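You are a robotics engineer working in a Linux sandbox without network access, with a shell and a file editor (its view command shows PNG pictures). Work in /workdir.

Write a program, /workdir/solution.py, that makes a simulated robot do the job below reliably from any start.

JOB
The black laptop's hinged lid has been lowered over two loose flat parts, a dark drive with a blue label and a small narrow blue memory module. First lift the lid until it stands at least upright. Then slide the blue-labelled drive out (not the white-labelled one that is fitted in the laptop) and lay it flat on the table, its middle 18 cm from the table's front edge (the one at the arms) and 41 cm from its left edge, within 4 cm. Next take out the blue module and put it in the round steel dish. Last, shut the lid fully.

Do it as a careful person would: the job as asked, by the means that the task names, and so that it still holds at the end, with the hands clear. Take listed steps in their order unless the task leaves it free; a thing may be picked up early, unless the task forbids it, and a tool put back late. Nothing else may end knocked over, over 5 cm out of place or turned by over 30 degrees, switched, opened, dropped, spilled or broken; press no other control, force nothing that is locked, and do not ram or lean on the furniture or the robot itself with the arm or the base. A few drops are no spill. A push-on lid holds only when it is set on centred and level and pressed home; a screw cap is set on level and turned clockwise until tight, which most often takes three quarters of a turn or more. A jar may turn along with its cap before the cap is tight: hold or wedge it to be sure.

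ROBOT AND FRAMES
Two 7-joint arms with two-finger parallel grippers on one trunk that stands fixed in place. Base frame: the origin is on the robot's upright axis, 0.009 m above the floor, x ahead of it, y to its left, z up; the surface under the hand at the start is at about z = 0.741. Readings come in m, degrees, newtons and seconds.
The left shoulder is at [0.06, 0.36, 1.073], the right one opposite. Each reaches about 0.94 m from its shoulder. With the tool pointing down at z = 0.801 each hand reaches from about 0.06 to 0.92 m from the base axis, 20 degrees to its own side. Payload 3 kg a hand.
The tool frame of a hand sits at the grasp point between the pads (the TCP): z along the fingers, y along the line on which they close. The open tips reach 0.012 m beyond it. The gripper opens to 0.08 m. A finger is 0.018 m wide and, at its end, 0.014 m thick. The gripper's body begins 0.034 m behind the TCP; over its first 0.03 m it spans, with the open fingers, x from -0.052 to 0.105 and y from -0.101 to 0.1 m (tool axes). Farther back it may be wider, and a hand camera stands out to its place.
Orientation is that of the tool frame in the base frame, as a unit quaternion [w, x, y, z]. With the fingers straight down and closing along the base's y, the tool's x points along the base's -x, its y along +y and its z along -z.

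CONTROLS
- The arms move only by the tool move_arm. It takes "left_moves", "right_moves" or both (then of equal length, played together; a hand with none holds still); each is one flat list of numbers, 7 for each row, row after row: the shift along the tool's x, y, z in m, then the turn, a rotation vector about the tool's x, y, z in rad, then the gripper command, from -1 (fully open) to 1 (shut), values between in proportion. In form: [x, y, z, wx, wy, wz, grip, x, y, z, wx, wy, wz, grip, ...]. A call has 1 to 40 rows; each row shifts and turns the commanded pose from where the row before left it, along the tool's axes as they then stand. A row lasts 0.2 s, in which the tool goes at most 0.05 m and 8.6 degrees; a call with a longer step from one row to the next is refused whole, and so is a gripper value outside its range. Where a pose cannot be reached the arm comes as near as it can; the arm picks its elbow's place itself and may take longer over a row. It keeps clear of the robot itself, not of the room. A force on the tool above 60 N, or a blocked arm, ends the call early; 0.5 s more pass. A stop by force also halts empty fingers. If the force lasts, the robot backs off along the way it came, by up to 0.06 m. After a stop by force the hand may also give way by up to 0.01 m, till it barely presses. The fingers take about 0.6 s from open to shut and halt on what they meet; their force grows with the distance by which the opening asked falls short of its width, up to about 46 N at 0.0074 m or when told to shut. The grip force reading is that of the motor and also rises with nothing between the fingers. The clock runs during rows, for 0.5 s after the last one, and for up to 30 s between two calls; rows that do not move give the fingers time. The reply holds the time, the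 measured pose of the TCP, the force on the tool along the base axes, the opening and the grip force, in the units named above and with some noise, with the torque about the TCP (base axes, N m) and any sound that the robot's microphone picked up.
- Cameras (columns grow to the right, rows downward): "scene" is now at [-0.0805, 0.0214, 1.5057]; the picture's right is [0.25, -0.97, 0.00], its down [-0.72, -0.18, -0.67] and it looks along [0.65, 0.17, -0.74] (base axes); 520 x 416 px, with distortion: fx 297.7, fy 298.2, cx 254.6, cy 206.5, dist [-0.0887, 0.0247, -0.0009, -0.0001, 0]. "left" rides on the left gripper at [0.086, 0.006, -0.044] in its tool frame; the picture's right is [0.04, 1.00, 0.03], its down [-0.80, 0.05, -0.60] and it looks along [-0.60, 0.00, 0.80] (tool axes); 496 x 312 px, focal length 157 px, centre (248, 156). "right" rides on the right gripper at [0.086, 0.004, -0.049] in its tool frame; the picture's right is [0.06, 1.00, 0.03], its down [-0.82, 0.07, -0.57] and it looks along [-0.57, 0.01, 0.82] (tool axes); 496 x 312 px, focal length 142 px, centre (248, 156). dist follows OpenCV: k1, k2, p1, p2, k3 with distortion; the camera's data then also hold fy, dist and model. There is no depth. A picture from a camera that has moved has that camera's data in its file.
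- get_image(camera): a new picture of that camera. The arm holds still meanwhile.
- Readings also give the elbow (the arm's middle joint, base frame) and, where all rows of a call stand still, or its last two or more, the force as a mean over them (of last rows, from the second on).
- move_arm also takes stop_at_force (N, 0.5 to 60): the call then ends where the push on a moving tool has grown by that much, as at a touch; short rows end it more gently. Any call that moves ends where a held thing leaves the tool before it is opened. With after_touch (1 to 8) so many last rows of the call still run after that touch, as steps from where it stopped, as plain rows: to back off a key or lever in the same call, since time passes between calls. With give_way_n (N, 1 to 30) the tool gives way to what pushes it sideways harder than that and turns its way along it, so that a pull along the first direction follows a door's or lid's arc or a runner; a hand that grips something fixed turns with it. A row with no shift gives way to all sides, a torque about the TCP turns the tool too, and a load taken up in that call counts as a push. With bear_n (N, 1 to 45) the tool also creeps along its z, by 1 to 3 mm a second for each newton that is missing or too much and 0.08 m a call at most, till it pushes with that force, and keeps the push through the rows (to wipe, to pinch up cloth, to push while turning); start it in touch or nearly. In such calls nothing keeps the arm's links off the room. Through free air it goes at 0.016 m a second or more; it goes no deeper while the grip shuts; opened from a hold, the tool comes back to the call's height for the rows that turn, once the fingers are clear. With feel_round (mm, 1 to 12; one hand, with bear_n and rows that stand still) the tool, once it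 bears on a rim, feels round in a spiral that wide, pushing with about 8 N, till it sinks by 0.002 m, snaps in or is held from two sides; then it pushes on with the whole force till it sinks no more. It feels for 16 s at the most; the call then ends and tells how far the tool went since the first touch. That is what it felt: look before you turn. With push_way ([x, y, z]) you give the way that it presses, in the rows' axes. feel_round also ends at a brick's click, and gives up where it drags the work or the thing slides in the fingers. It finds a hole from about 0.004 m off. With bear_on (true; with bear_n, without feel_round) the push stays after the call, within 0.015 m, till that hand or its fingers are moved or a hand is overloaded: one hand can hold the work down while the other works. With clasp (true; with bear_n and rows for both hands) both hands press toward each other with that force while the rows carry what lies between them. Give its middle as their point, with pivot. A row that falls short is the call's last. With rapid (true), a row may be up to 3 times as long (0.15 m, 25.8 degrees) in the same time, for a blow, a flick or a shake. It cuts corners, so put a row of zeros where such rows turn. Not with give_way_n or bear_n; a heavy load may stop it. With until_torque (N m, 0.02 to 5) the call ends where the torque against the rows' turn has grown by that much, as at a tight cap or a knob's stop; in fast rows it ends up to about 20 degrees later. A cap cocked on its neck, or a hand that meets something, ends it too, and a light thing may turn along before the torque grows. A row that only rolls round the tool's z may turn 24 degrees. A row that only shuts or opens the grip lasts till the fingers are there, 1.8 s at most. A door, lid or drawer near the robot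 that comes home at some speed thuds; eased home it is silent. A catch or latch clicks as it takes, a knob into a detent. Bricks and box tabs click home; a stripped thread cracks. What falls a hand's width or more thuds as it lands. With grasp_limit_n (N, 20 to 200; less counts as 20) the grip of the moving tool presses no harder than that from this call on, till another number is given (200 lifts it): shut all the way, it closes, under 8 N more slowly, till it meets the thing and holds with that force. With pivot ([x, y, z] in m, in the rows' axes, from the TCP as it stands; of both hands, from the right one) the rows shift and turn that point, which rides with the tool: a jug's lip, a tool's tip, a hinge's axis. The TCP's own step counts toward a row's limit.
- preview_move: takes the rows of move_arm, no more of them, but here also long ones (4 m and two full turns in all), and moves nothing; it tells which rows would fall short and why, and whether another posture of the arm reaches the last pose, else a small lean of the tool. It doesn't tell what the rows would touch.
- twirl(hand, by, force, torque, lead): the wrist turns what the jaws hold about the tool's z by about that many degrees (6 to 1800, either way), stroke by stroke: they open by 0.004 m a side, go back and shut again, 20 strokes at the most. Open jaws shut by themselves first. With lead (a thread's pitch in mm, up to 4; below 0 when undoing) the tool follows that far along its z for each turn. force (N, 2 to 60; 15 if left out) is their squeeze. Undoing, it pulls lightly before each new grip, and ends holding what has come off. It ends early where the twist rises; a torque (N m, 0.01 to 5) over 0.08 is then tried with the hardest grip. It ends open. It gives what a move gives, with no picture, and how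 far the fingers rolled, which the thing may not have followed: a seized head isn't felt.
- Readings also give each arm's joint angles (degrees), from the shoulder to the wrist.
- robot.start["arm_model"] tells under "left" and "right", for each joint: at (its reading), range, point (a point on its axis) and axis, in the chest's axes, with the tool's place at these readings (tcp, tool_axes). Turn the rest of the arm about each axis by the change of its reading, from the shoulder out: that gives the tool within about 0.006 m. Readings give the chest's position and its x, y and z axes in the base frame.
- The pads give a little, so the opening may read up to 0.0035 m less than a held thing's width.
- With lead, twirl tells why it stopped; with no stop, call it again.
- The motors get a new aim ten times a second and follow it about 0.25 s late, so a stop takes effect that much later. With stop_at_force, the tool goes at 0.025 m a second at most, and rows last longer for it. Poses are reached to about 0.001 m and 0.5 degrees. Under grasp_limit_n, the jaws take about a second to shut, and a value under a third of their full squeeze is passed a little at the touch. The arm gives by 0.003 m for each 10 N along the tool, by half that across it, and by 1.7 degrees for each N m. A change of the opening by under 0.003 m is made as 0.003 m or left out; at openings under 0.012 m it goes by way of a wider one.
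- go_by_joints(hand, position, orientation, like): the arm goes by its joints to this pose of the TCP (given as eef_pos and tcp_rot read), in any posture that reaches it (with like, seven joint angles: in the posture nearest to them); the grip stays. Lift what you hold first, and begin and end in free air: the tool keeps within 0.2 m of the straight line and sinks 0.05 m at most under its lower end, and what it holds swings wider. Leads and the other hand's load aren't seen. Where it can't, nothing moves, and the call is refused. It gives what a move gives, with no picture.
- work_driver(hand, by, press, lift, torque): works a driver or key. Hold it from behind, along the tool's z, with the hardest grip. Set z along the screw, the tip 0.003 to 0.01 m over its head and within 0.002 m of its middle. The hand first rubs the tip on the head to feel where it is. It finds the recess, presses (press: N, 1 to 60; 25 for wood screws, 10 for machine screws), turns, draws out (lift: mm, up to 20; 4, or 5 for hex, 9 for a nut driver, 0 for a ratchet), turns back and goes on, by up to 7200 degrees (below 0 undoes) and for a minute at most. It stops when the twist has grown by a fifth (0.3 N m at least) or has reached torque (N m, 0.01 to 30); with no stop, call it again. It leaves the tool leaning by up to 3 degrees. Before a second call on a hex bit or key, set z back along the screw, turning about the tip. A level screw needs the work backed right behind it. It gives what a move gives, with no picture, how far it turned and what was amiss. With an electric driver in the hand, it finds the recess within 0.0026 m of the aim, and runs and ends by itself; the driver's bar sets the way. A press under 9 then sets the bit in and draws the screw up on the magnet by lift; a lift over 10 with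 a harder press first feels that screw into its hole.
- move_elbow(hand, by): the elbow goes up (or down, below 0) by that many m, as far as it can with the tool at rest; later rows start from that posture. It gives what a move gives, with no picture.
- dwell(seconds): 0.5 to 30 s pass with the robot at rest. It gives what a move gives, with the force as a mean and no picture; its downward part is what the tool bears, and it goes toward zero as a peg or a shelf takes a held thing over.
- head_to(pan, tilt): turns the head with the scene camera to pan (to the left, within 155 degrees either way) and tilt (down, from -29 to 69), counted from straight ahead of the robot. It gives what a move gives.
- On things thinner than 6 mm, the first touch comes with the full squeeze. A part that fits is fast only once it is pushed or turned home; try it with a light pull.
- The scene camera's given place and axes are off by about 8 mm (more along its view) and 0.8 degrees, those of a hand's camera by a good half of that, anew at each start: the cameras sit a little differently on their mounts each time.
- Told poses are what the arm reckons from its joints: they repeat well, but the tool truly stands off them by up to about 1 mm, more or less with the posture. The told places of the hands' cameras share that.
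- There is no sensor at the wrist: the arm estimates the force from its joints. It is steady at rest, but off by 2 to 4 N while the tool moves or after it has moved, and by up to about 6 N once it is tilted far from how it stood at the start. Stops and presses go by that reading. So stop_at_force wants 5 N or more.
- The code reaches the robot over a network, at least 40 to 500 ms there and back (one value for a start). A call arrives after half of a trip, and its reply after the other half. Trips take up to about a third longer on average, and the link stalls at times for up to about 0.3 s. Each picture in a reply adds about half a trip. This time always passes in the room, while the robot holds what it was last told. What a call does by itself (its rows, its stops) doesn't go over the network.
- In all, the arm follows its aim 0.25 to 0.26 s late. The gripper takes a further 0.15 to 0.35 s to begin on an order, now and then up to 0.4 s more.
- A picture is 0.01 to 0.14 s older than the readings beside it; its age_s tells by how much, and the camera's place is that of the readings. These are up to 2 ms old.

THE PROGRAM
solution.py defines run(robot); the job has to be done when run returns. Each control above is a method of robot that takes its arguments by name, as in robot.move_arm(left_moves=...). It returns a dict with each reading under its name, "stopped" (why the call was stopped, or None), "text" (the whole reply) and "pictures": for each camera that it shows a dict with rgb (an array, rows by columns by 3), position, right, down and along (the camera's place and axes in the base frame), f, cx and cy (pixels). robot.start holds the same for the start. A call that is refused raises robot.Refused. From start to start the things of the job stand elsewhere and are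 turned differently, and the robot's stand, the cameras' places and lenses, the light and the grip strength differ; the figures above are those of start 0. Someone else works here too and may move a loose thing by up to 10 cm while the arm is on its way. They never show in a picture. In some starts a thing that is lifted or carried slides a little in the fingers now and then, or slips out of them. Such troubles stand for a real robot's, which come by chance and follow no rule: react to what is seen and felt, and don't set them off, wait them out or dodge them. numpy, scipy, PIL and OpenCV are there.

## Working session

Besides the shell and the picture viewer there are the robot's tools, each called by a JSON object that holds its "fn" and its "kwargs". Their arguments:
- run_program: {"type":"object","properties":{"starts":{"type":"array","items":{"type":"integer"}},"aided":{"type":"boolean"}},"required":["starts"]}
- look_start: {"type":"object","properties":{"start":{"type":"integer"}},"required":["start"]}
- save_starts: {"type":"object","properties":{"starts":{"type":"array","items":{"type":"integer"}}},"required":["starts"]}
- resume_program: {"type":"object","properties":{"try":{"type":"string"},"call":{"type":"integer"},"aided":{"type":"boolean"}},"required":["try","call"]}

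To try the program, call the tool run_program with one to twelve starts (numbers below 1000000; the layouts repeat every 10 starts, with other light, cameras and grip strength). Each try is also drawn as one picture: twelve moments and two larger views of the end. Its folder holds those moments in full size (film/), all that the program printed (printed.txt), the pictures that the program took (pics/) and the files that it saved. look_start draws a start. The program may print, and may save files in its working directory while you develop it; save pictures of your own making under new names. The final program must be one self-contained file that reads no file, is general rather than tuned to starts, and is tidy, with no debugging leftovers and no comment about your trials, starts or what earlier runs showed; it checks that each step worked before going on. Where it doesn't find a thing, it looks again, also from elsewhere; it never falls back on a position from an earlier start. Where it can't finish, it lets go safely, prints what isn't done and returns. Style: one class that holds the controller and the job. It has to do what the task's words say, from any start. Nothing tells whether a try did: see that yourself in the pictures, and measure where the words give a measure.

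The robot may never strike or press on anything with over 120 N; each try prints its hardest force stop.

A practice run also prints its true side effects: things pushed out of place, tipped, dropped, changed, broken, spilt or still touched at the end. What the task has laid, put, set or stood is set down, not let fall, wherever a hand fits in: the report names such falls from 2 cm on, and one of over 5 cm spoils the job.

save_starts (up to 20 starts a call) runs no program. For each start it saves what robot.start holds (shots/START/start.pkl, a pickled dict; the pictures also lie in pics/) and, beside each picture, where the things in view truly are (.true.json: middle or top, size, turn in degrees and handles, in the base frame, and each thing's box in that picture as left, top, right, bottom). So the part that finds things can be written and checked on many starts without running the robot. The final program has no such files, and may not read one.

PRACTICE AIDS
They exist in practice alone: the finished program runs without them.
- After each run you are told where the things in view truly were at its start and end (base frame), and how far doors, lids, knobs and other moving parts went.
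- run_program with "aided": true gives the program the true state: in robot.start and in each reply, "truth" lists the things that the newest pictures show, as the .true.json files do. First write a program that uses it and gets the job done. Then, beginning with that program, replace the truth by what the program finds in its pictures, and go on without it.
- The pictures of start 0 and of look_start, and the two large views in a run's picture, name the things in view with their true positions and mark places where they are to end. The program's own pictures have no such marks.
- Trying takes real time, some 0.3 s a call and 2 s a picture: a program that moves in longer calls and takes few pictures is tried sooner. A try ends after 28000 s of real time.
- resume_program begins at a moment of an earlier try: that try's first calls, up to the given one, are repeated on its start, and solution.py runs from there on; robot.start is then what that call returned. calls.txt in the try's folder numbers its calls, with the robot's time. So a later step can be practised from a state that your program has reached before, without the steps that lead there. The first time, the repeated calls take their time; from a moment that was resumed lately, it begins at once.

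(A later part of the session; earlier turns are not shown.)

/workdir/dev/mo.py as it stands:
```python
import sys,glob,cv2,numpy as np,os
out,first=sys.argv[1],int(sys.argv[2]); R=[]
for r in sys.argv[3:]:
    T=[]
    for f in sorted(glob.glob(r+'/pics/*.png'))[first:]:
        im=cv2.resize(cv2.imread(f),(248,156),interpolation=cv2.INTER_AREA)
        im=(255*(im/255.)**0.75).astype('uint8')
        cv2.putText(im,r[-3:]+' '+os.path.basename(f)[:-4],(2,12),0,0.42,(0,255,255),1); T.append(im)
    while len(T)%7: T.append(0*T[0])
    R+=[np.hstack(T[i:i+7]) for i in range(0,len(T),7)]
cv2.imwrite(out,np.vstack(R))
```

```bash
cd /workdir && python dev/mo.py dev/m1.png 3 runs/032_start14145 runs/032_start16182 && python dev/mo.py dev/m2.png 3 runs/032_start69317 runs/032_start46699 && for d in runs/029_* runs/032_*; do echo -n "$d pics=$(ls $d/pics/*.png | wc -l) grips=$(grep -c grasp_limit $d/calls.txt) left=$(grep -c -i 'left the tool' $d/calls.txt) "; cmp -s $d/solution.py solution.py && echo same || echo DIFF; done; sed -n 58,112p runs/032_start46699/calls.txt | cut -c1-230
```

```text
runs/029_start100 pics=27 grips=0 left=0 same
runs/029_start101 pics=32 grips=0 left=0 same
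runs/029_start102 pics=27 grips=0 left=0 same
runs/029_start103 pics=27 grips=0 left=0 same
runs/029_start104 pics=28 grips=0 left=0 same
runs/029_start105 pics=27 grips=0 left=0 same
runs/029_start106 pics=33 grips=0 left=0 same
runs/029_start107 pics=29 grips=0 left=0 same
runs/029_start108 pics=27 grips=0 left=0 same
runs/029_start109 pics=27 grips=0 left=0 same
runs/032_start12028 pics=27 grips=0 left=0 same
runs/032_start14145 pics=29 grips=0 left=0 same
runs/032_start16182 pics=31 grips=0 left=0 same
runs/032_start27181 pics=27 grips=0 left=0 same
runs/032_start31410 pics=27 grips=0 left=0 same
runs/032_start46699 pics=29 grips=0 left=0 same
runs/032_start57723 pics=27 grips=0 left=0 same
runs/032_start66264 pics=27 grips=0 left=0 same
runs/032_start69317 pics=29 grips=0 left=0 same
runs/032_start86606 pics=27 grips=0 left=0 same
58 111.1 s move_arm
59 113.3 s move_arm
60 116.3 s move_arm
61 116.4 s get_image
62 117.3 s move_arm
63 118.7 s move_arm
64 119.5 s move_arm
65 121.4 s move_arm
66 122.8 s move_arm
67 122.9 s get_image
68 124.0 s move_arm
69 125.6 s move_arm
70 125.6 s get_image
71 128.0 s move_arm
72 128.0 s get_image
73 131.4 s move_arm
74 135.4 s move_arm
75 135.5 s preview_move
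76 135.6 s preview_move
77 137.7 s move_arm
78 137.8 s get_image
79 139.1 s move_arm
80 143.5 s move_arm
81 144.9 s move_arm
82 147.2 s move_arm
83 148.5 s move_arm
84 149.7 s move_arm
85 151.1 s move_arm
86 152.6 s move_arm
87 152.7 s get_image
88 154.4 s move_arm
89 154.5 s preview_move
90 154.6 s preview_move
91 155.9 s move_arm
92 156.0 s get_image
93 157.3 s move_arm
94 161.7 s move_arm
95 163.1 s move_arm
96 165.4 s move_arm
97 166.4 s move_arm
98 169.4 s move_arm
99 172.8 s move_arm
100 172.8 s get_image
101 174.1 s move_arm
102 179.8 s move_arm
103 181.0 s move_arm
104 181.8 s move_arm
105 183.6 s move_arm
106 184.9 s move_arm
107 185.0 s get_image
108 185.9 s move_arm
109 188.3 s move_arm
110 188.4 s get_image
111 191.8 s move_arm
112 191.9 s get_image
```

View /workdir/dev/m1.png

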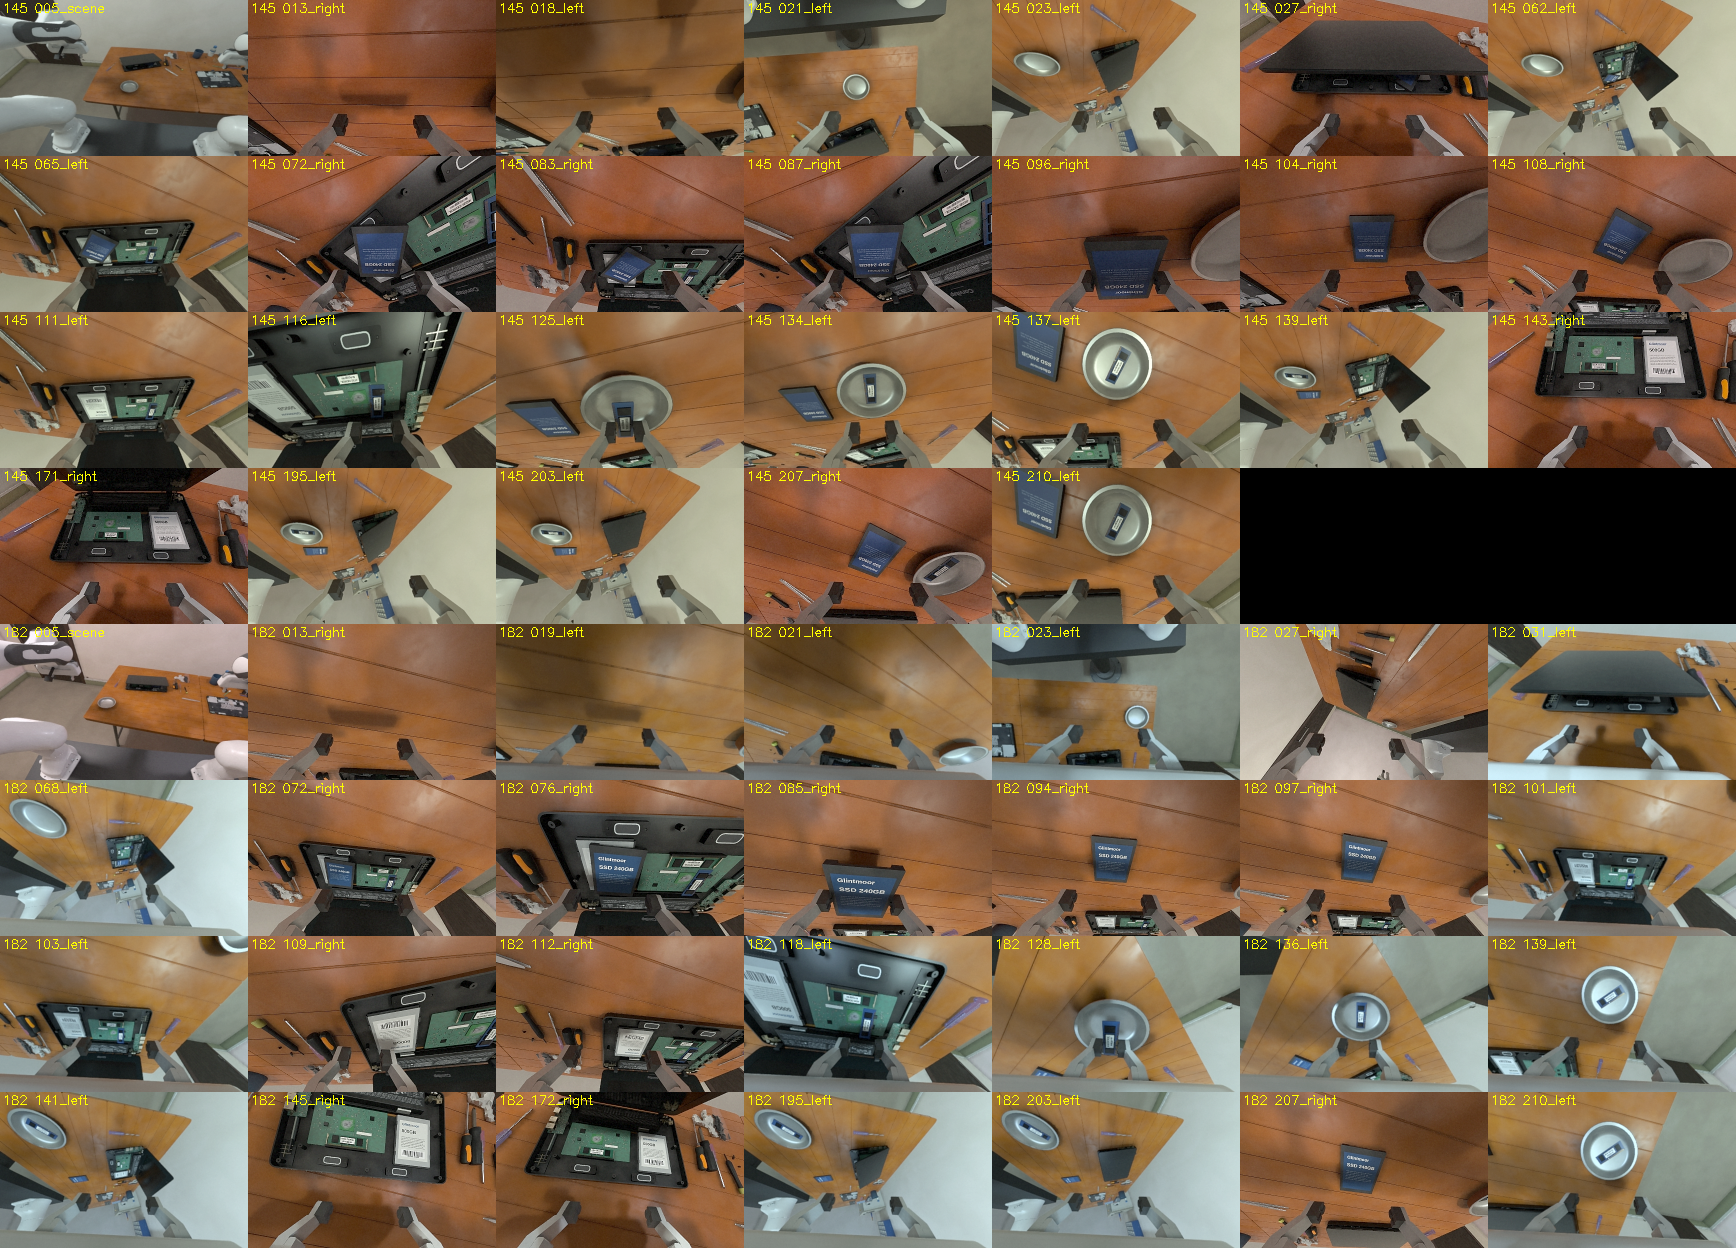

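View /workdir/dev/m2.png

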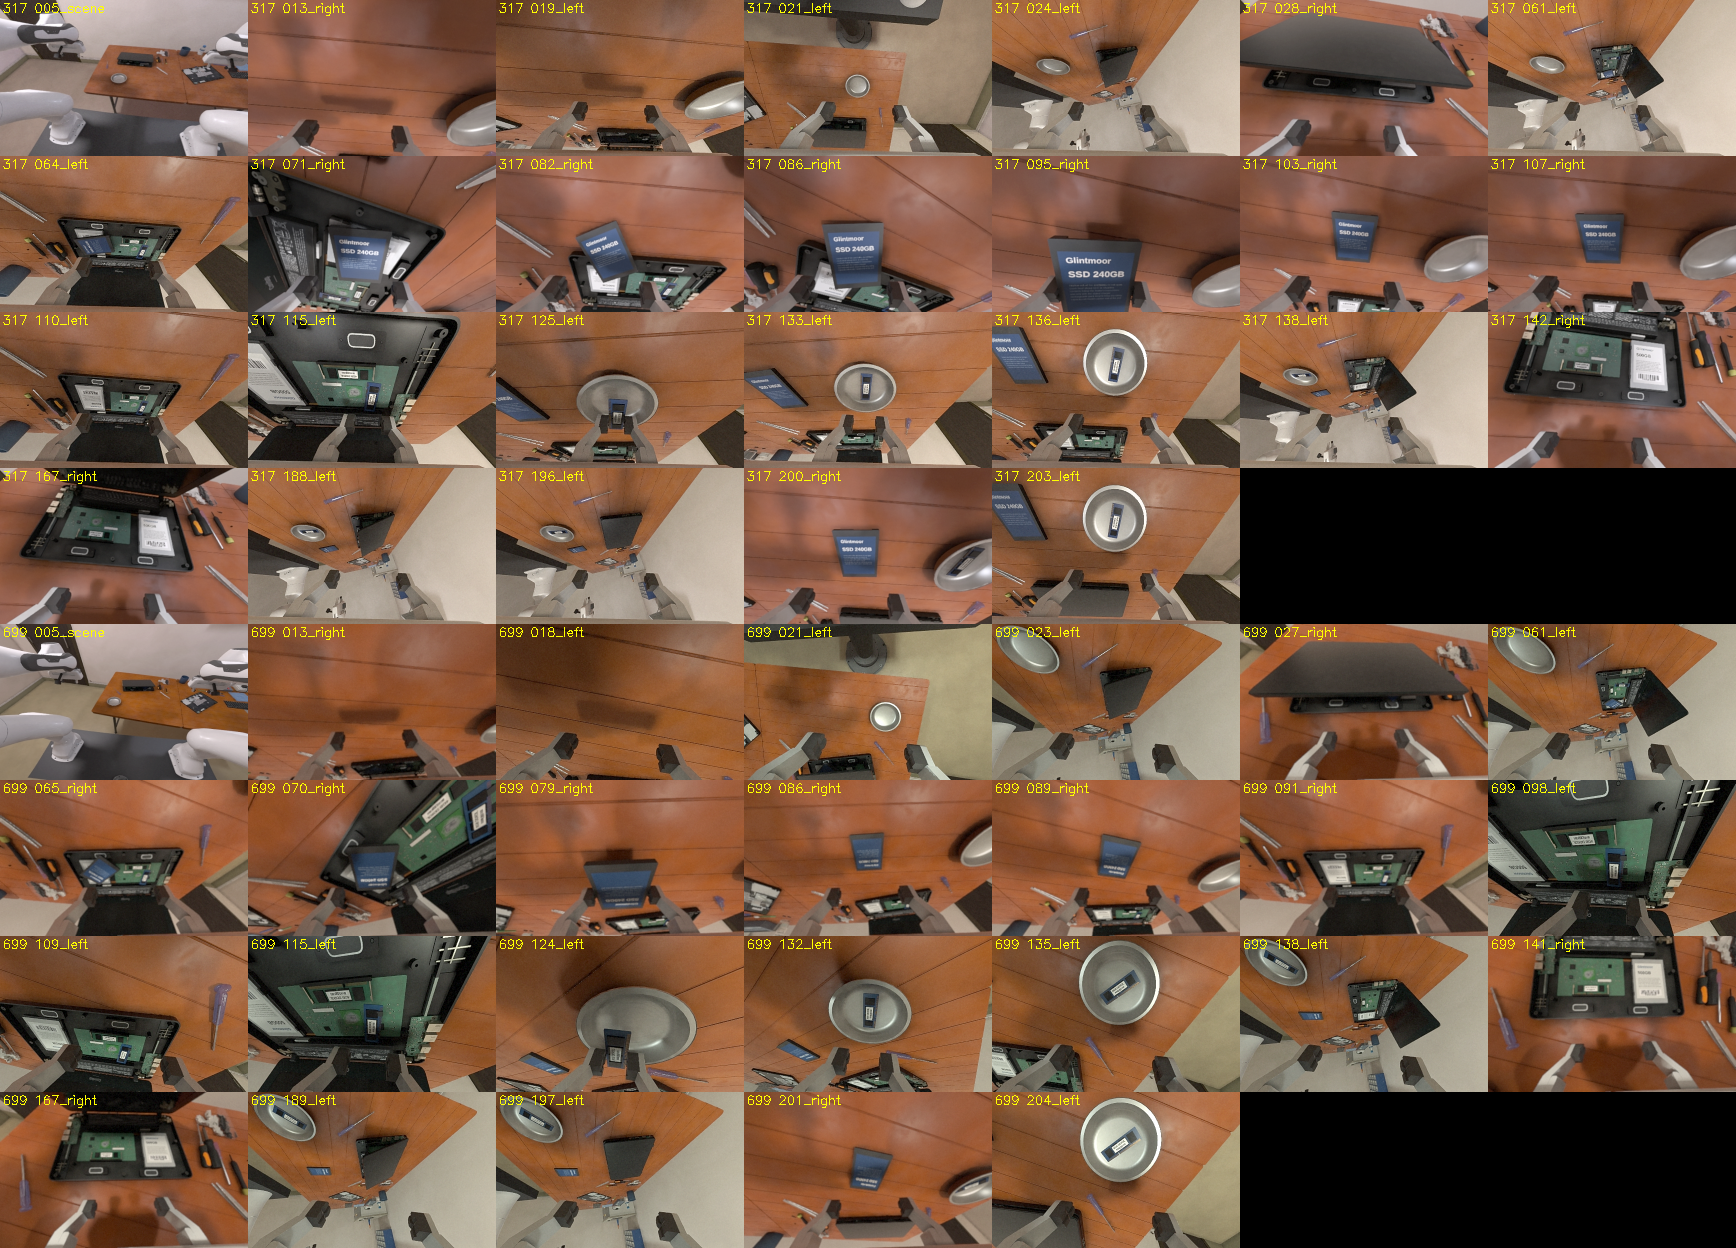

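```bash
cd /workdir && cmp solution.py dev/main.py && echo same; head -5 runs/032_start46699/calls.txt; wc -l runs/032_start46699/calls.txt; grep -n get_image runs/032_start46699/calls.txt; ls runs/032_start46699/film; for n in 070 079 086 089; do echo $n; cat runs/032_start46699/pics/${n}_right.json | tr -d ' \n' | cut -c1-400; echo; done; awk '$1>=60 && $1<=100' runs/032_start46699/calls.txt
```

```text
same
1 2.0 s move_arm
2 3.8 s move_arm
3 5.0 s head_to
4 5.1 s get_image
5 10.1 s move_arm
171 runs/032_start46699/calls.txt
4:4 5.1 s get_image
10:10 20.1 s get_image
14:14 27.2 s get_image
16:16 29.6 s get_image
18:18 33.5 s get_image
21:21 39.7 s get_image
47:47 92.7 s get_image
50:50 99.9 s get_image
54:54 103.5 s get_image
61:61 116.4 s get_image
67:67 122.9 s get_image
70:70 125.6 s get_image
72:72 128.0 s get_image
78:78 137.8 s get_image
87:87 152.7 s get_image
92:92 156.0 s get_image
100:100 172.8 s get_image
107:107 185.0 s get_image
110:110 188.4 s get_image
112:112 191.9 s get_image
115:115 198.2 s get_image
137:137 240.2 s get_image
157:157 275.0 s get_image
164:164 292.9 s get_image
167:167 300.1 s get_image
170:170 305.5 s get_image
00_0s.png
01_10s.png
02_38s.png
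03_58s.png
04_76s.png
05_97s.png
06_123s.png
07_147s.png
08_180s.png
09_215s.png
10_266s.png
11_309s.png
070
{"position":[0.7045,-0.0734,0.8454],"right":[0.6552,0.7553,0.0138],"down":[0.6138,-0.5429,0.5732],"along":[0.4404,-0.3671,-0.8193],"f":143.6,"cx":248.0,"cy":156.0,"age_s":0.021}

079
{"position":[0.4067,-0.1157,0.8331],"right":[0.1481,0.9889,0.0128],"down":[0.8073,-0.1284,0.5759],"along":[0.5711,-0.075,-0.8174],"f":143.6,"cx":248.0,"cy":156.0,"age_s":0.044}

086
{"position":[0.4064,-0.1151,0.8938],"right":[0.1479,0.9888,0.0207],"down":[0.8081,-0.1329,0.5737],"along":[0.5701,-0.0681,-0.8188],"f":143.6,"cx":248.0,"cy":156.0,"age_s":0.017}

089
{"position":[0.4089,-0.1404,0.8692],"right":[-0.1331,0.9909,0.0201],"down":[0.8155,0.098,0.5705],"along":[0.5633,0.0923,-0.8211],"f":143.6,"cx":248.0,"cy":156.0,"age_s":0.013}

60 116.3 s move_arm
61 116.4 s get_image
62 117.3 s move_arm
63 118.7 s move_arm
64 119.5 s move_arm
65 121.4 s move_arm
66 122.8 s move_arm
67 122.9 s get_image
68 124.0 s move_arm
69 125.6 s move_arm
70 125.6 s get_image
71 128.0 s move_arm
72 128.0 s get_image
73 131.4 s move_arm
74 135.4 s move_arm
75 135.5 s preview_move
76 135.6 s preview_move
77 137.7 s move_arm
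78 137.8 s get_image
79 139.1 s move_arm
80 143.5 s move_arm
81 144.9 s move_arm
82 147.2 s move_arm
83 148.5 s move_arm
84 149.7 s move_arm
85 151.1 s move_arm
86 152.6 s move_arm
87 152.7 s get_image
88 154.4 s move_arm
89 154.5 s preview_move
90 154.6 s preview_move
91 155.9 s move_arm
92 156.0 s get_image
93 157.3 s move_arm
94 161.7 s move_arm
95 163.1 s move_arm
96 165.4 s move_arm
97 166.4 s move_arm
98 169.4 s move_arm
99 172.8 s move_arm
100 172.8 s get_image
```

```bash
cd /workdir && python -c "
import cv2
print(cv2.imread('runs/032_start46699/film.png').shape)
"; python dev/mo.py dev/m3.png 10 runs/029_start106; for d in runs/030_start106 runs/031_start106; do echo == $d; ls $d; cut -c1-260 $d/printed.txt | head -40; cmp $d/solution.py solution.py; done
```

```text
(1000, 1280, 3)
== runs/030_start106
calls.txt
film
film.png
log.txt
p00_scene_x.pkl
p01_right_x.pkl
p02_left_x.pkl
p03_left_x.pkl
p04_left_x.pkl
p05_right_x.pkl
p06_left_x.pkl
p07_right_x.pkl
p08_right_x.pkl
p09_right_x.pkl
p10_right_x.pkl
p11_right_x.pkl
p12_right_x.pkl
p13_right_x.pkl
p14_right_x.pkl
p15_right_x.pkl
p16_left_x.pkl
p17_left_x.pkl
p18_left_x.pkl
p19_left_x.pkl
p20_left_x.pkl
p21_left_x.pkl
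p22_right_x.pkl
p23_right_x.pkl
p24_left_x.pkl
p25_left_x.pkl
p26_right_x.pkl
p27_left_x.pkl
pics
printed.txt
solution.py
Done: the drive lies on the table, the module is in the dish and the lid is shut.
== runs/031_start106
calls.txt
film
film.png
pics
printed.txt
solution.py
{'time': 352.0, 'right_eef_pos': [0.5276, -0.1216, 0.8005], 'right_grip_width': 0.0591, 'right_ft_force': [1.2, -1.0, 0.2], 'stopped': 'stopped in row 3 (right hand): the held thing left the tool; the commanded pose is now the measured one'}
['time: 352.0', 'head pan, tilt: [8.1, 49.9]', 'stopped in row 3 (right hand): the held thing left the tool; the commanded pose is now the measured one']
[('solid state drive', [0.528, -0.121, 0.759], 83.0), ('hard drive', [0.781, -0.062, 0.762], -70.0), ('long black and orange screwdriver', [0.836, -0.167, 0.763], 5.0), ('thick black screwdriver', [0.833, -0.185, 0.765], 9.0), ('slim pink screwdriver', [0.795,
runs/031_start106/solution.py solution.py differ: byte 1, line 1cmp: EOF on ‘solution.py’ after byte 56026, line 1095
```

View /workdir/runs/032_start46699/film.png

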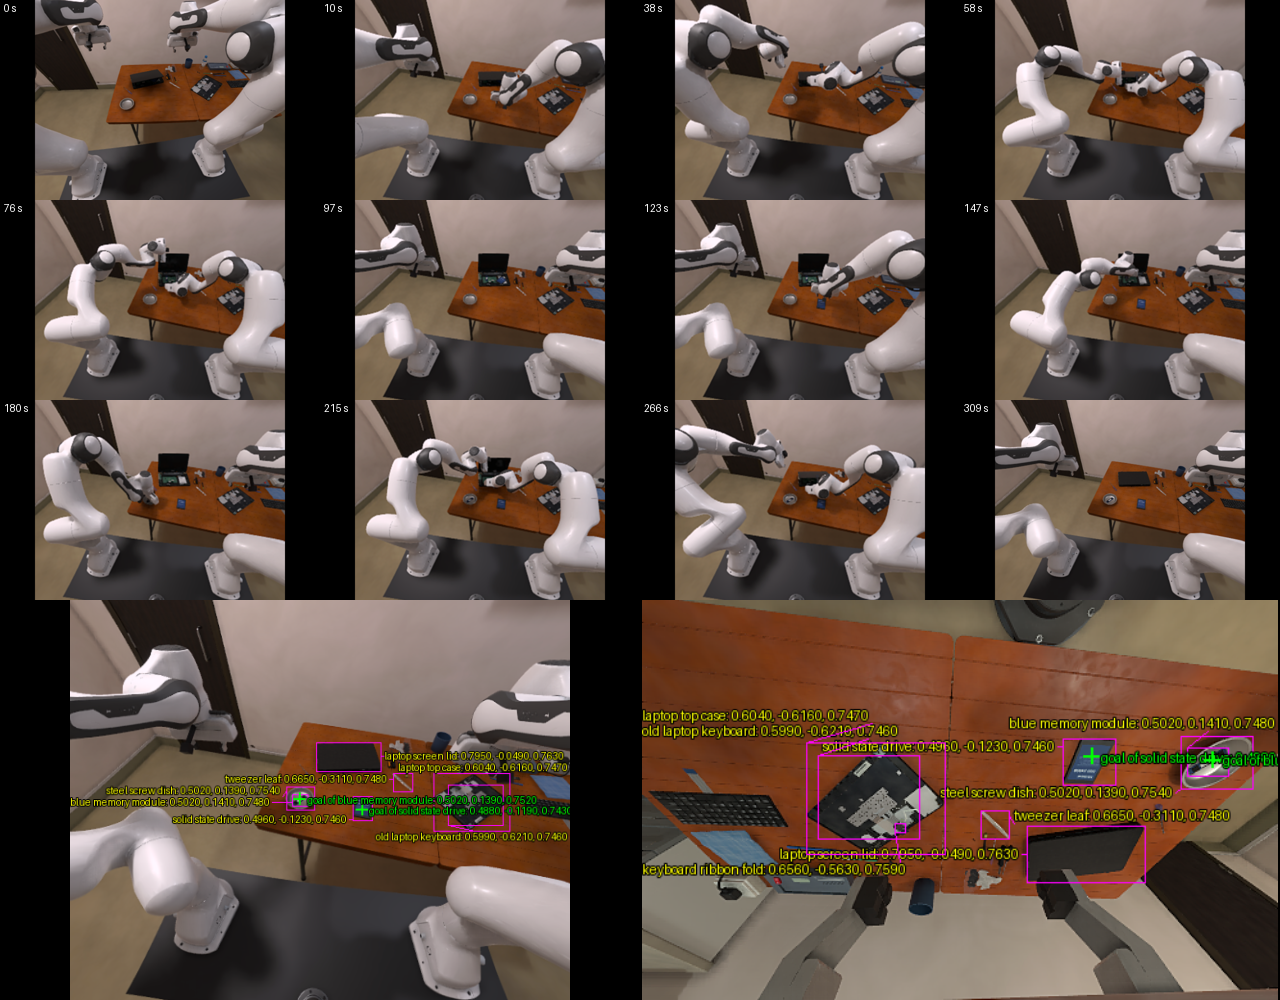

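```bash
cd /workdir && python - <<'E'
import cv2,glob,numpy as np
for name,pat in (('e032','runs/032_*'),('e029','runs/029_*')):
    T=[]
    for d in sorted(glob.glob(pat)):
        im=cv2.imread(d+'/film.png')[690:900,70:570]
        im=cv2.resize(im,None,fx=1.6,fy=1.6,interpolation=cv2.INTER_CUBIC)
        cv2.putText(im,d.split('start')[1],(4,22),0,0.8,(255,255,0),2); T.append(im)
    cv2.imwrite(f'dev/{name}.png',np.vstack([np.hstack(T[i:i+2]) for i in range(0,10,2)]))
E
```

```text
(no output)
```

View /workdir/dev/e032.png

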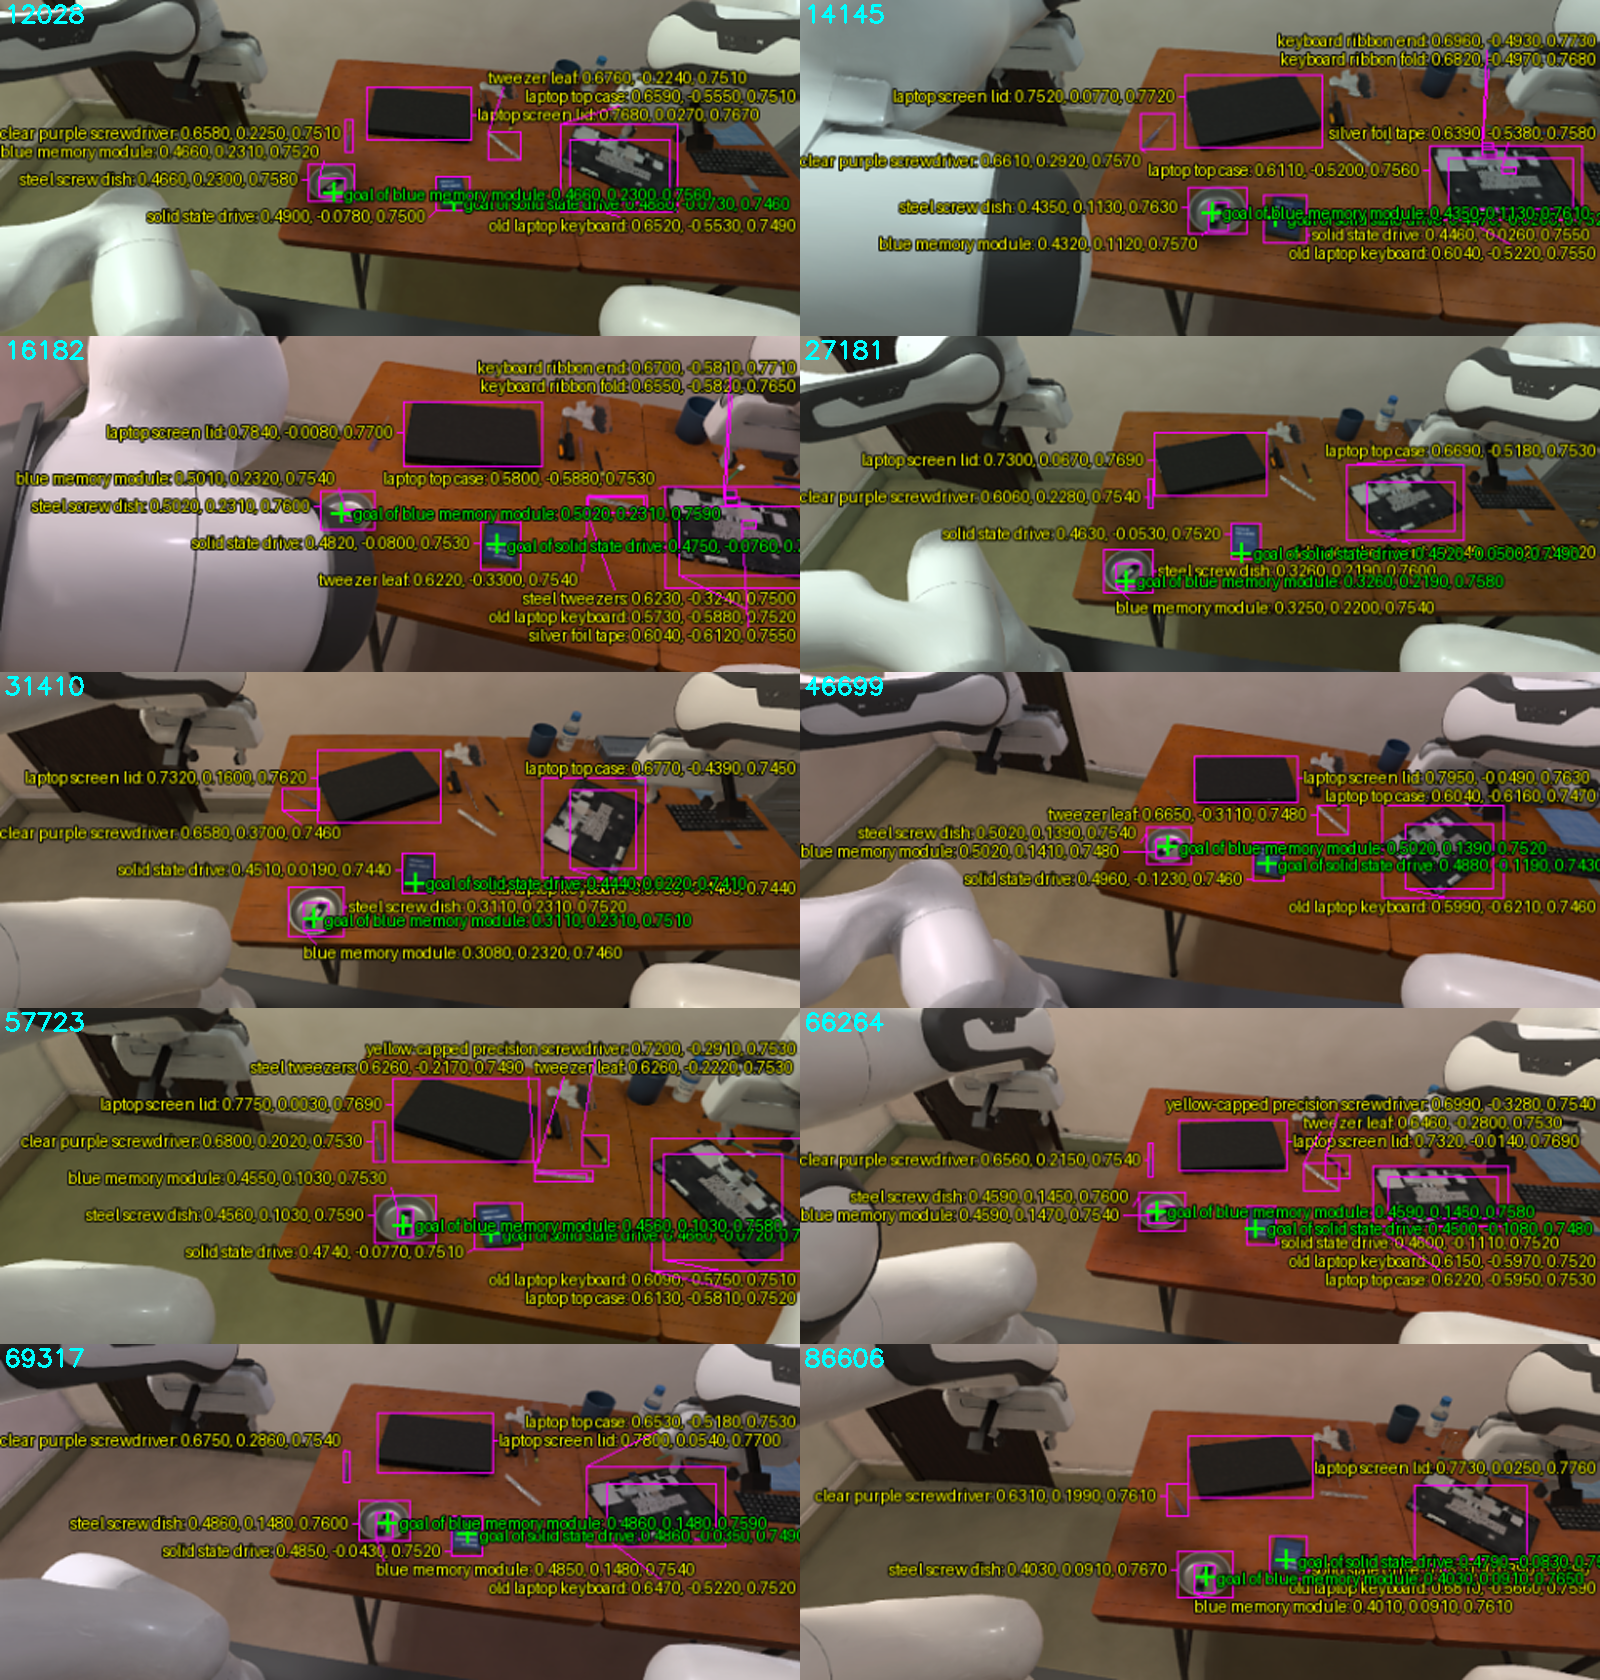

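View /workdir/dev/e029.png

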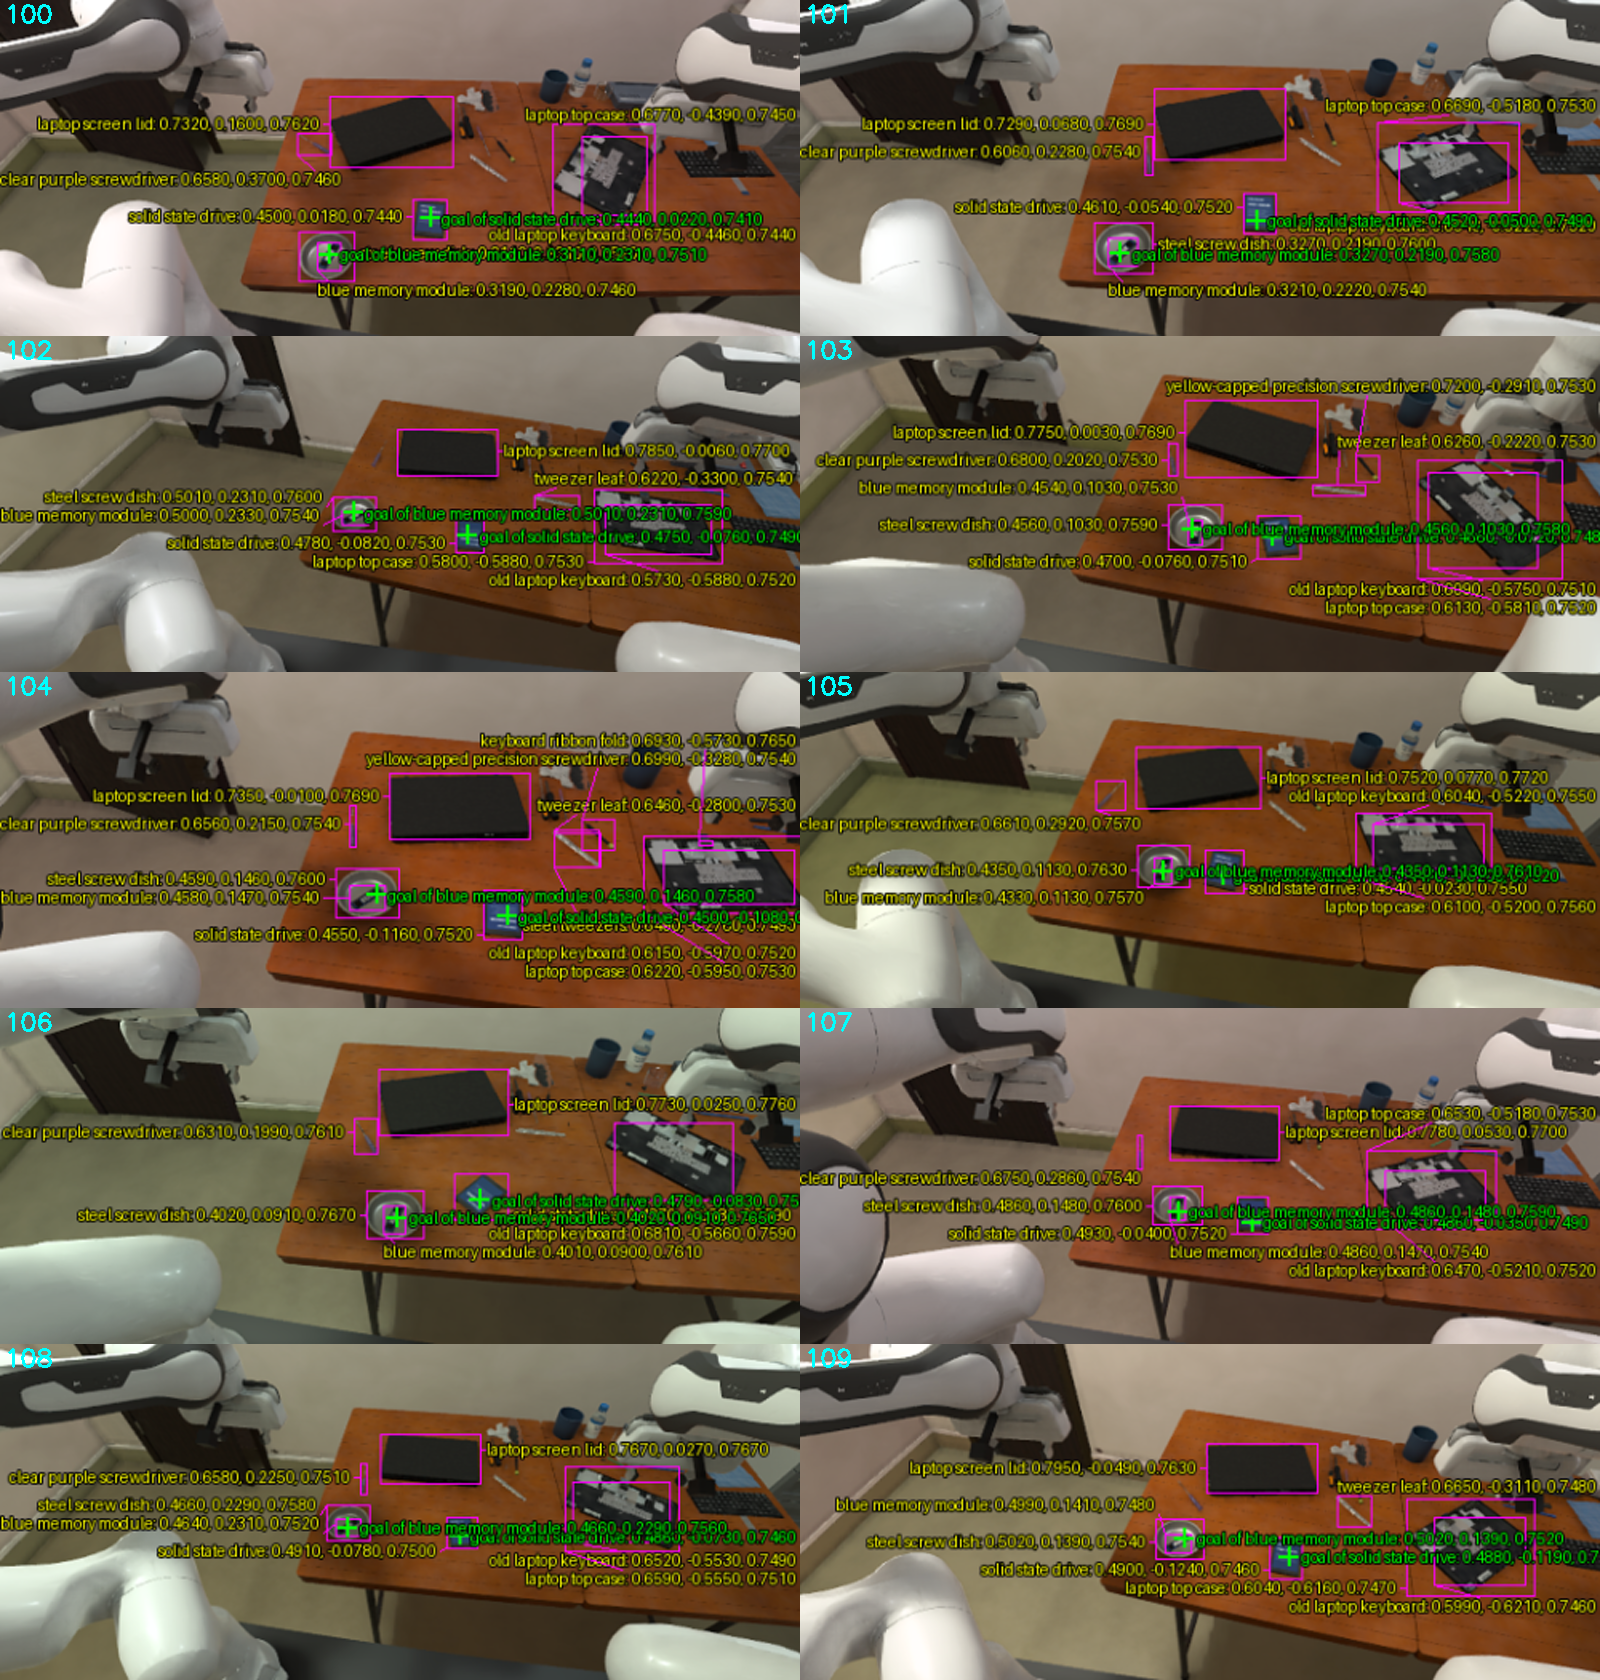

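View /workdir/dev/m3.png

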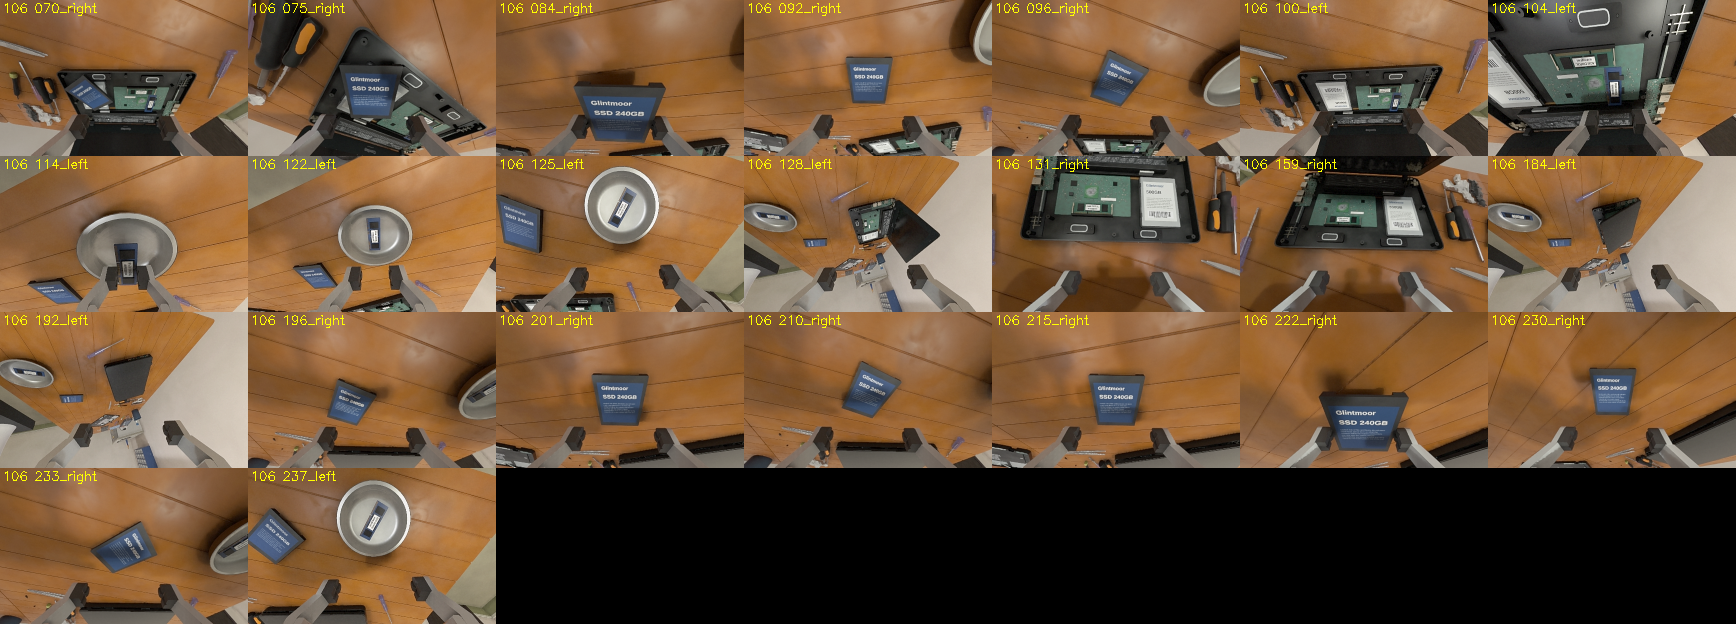

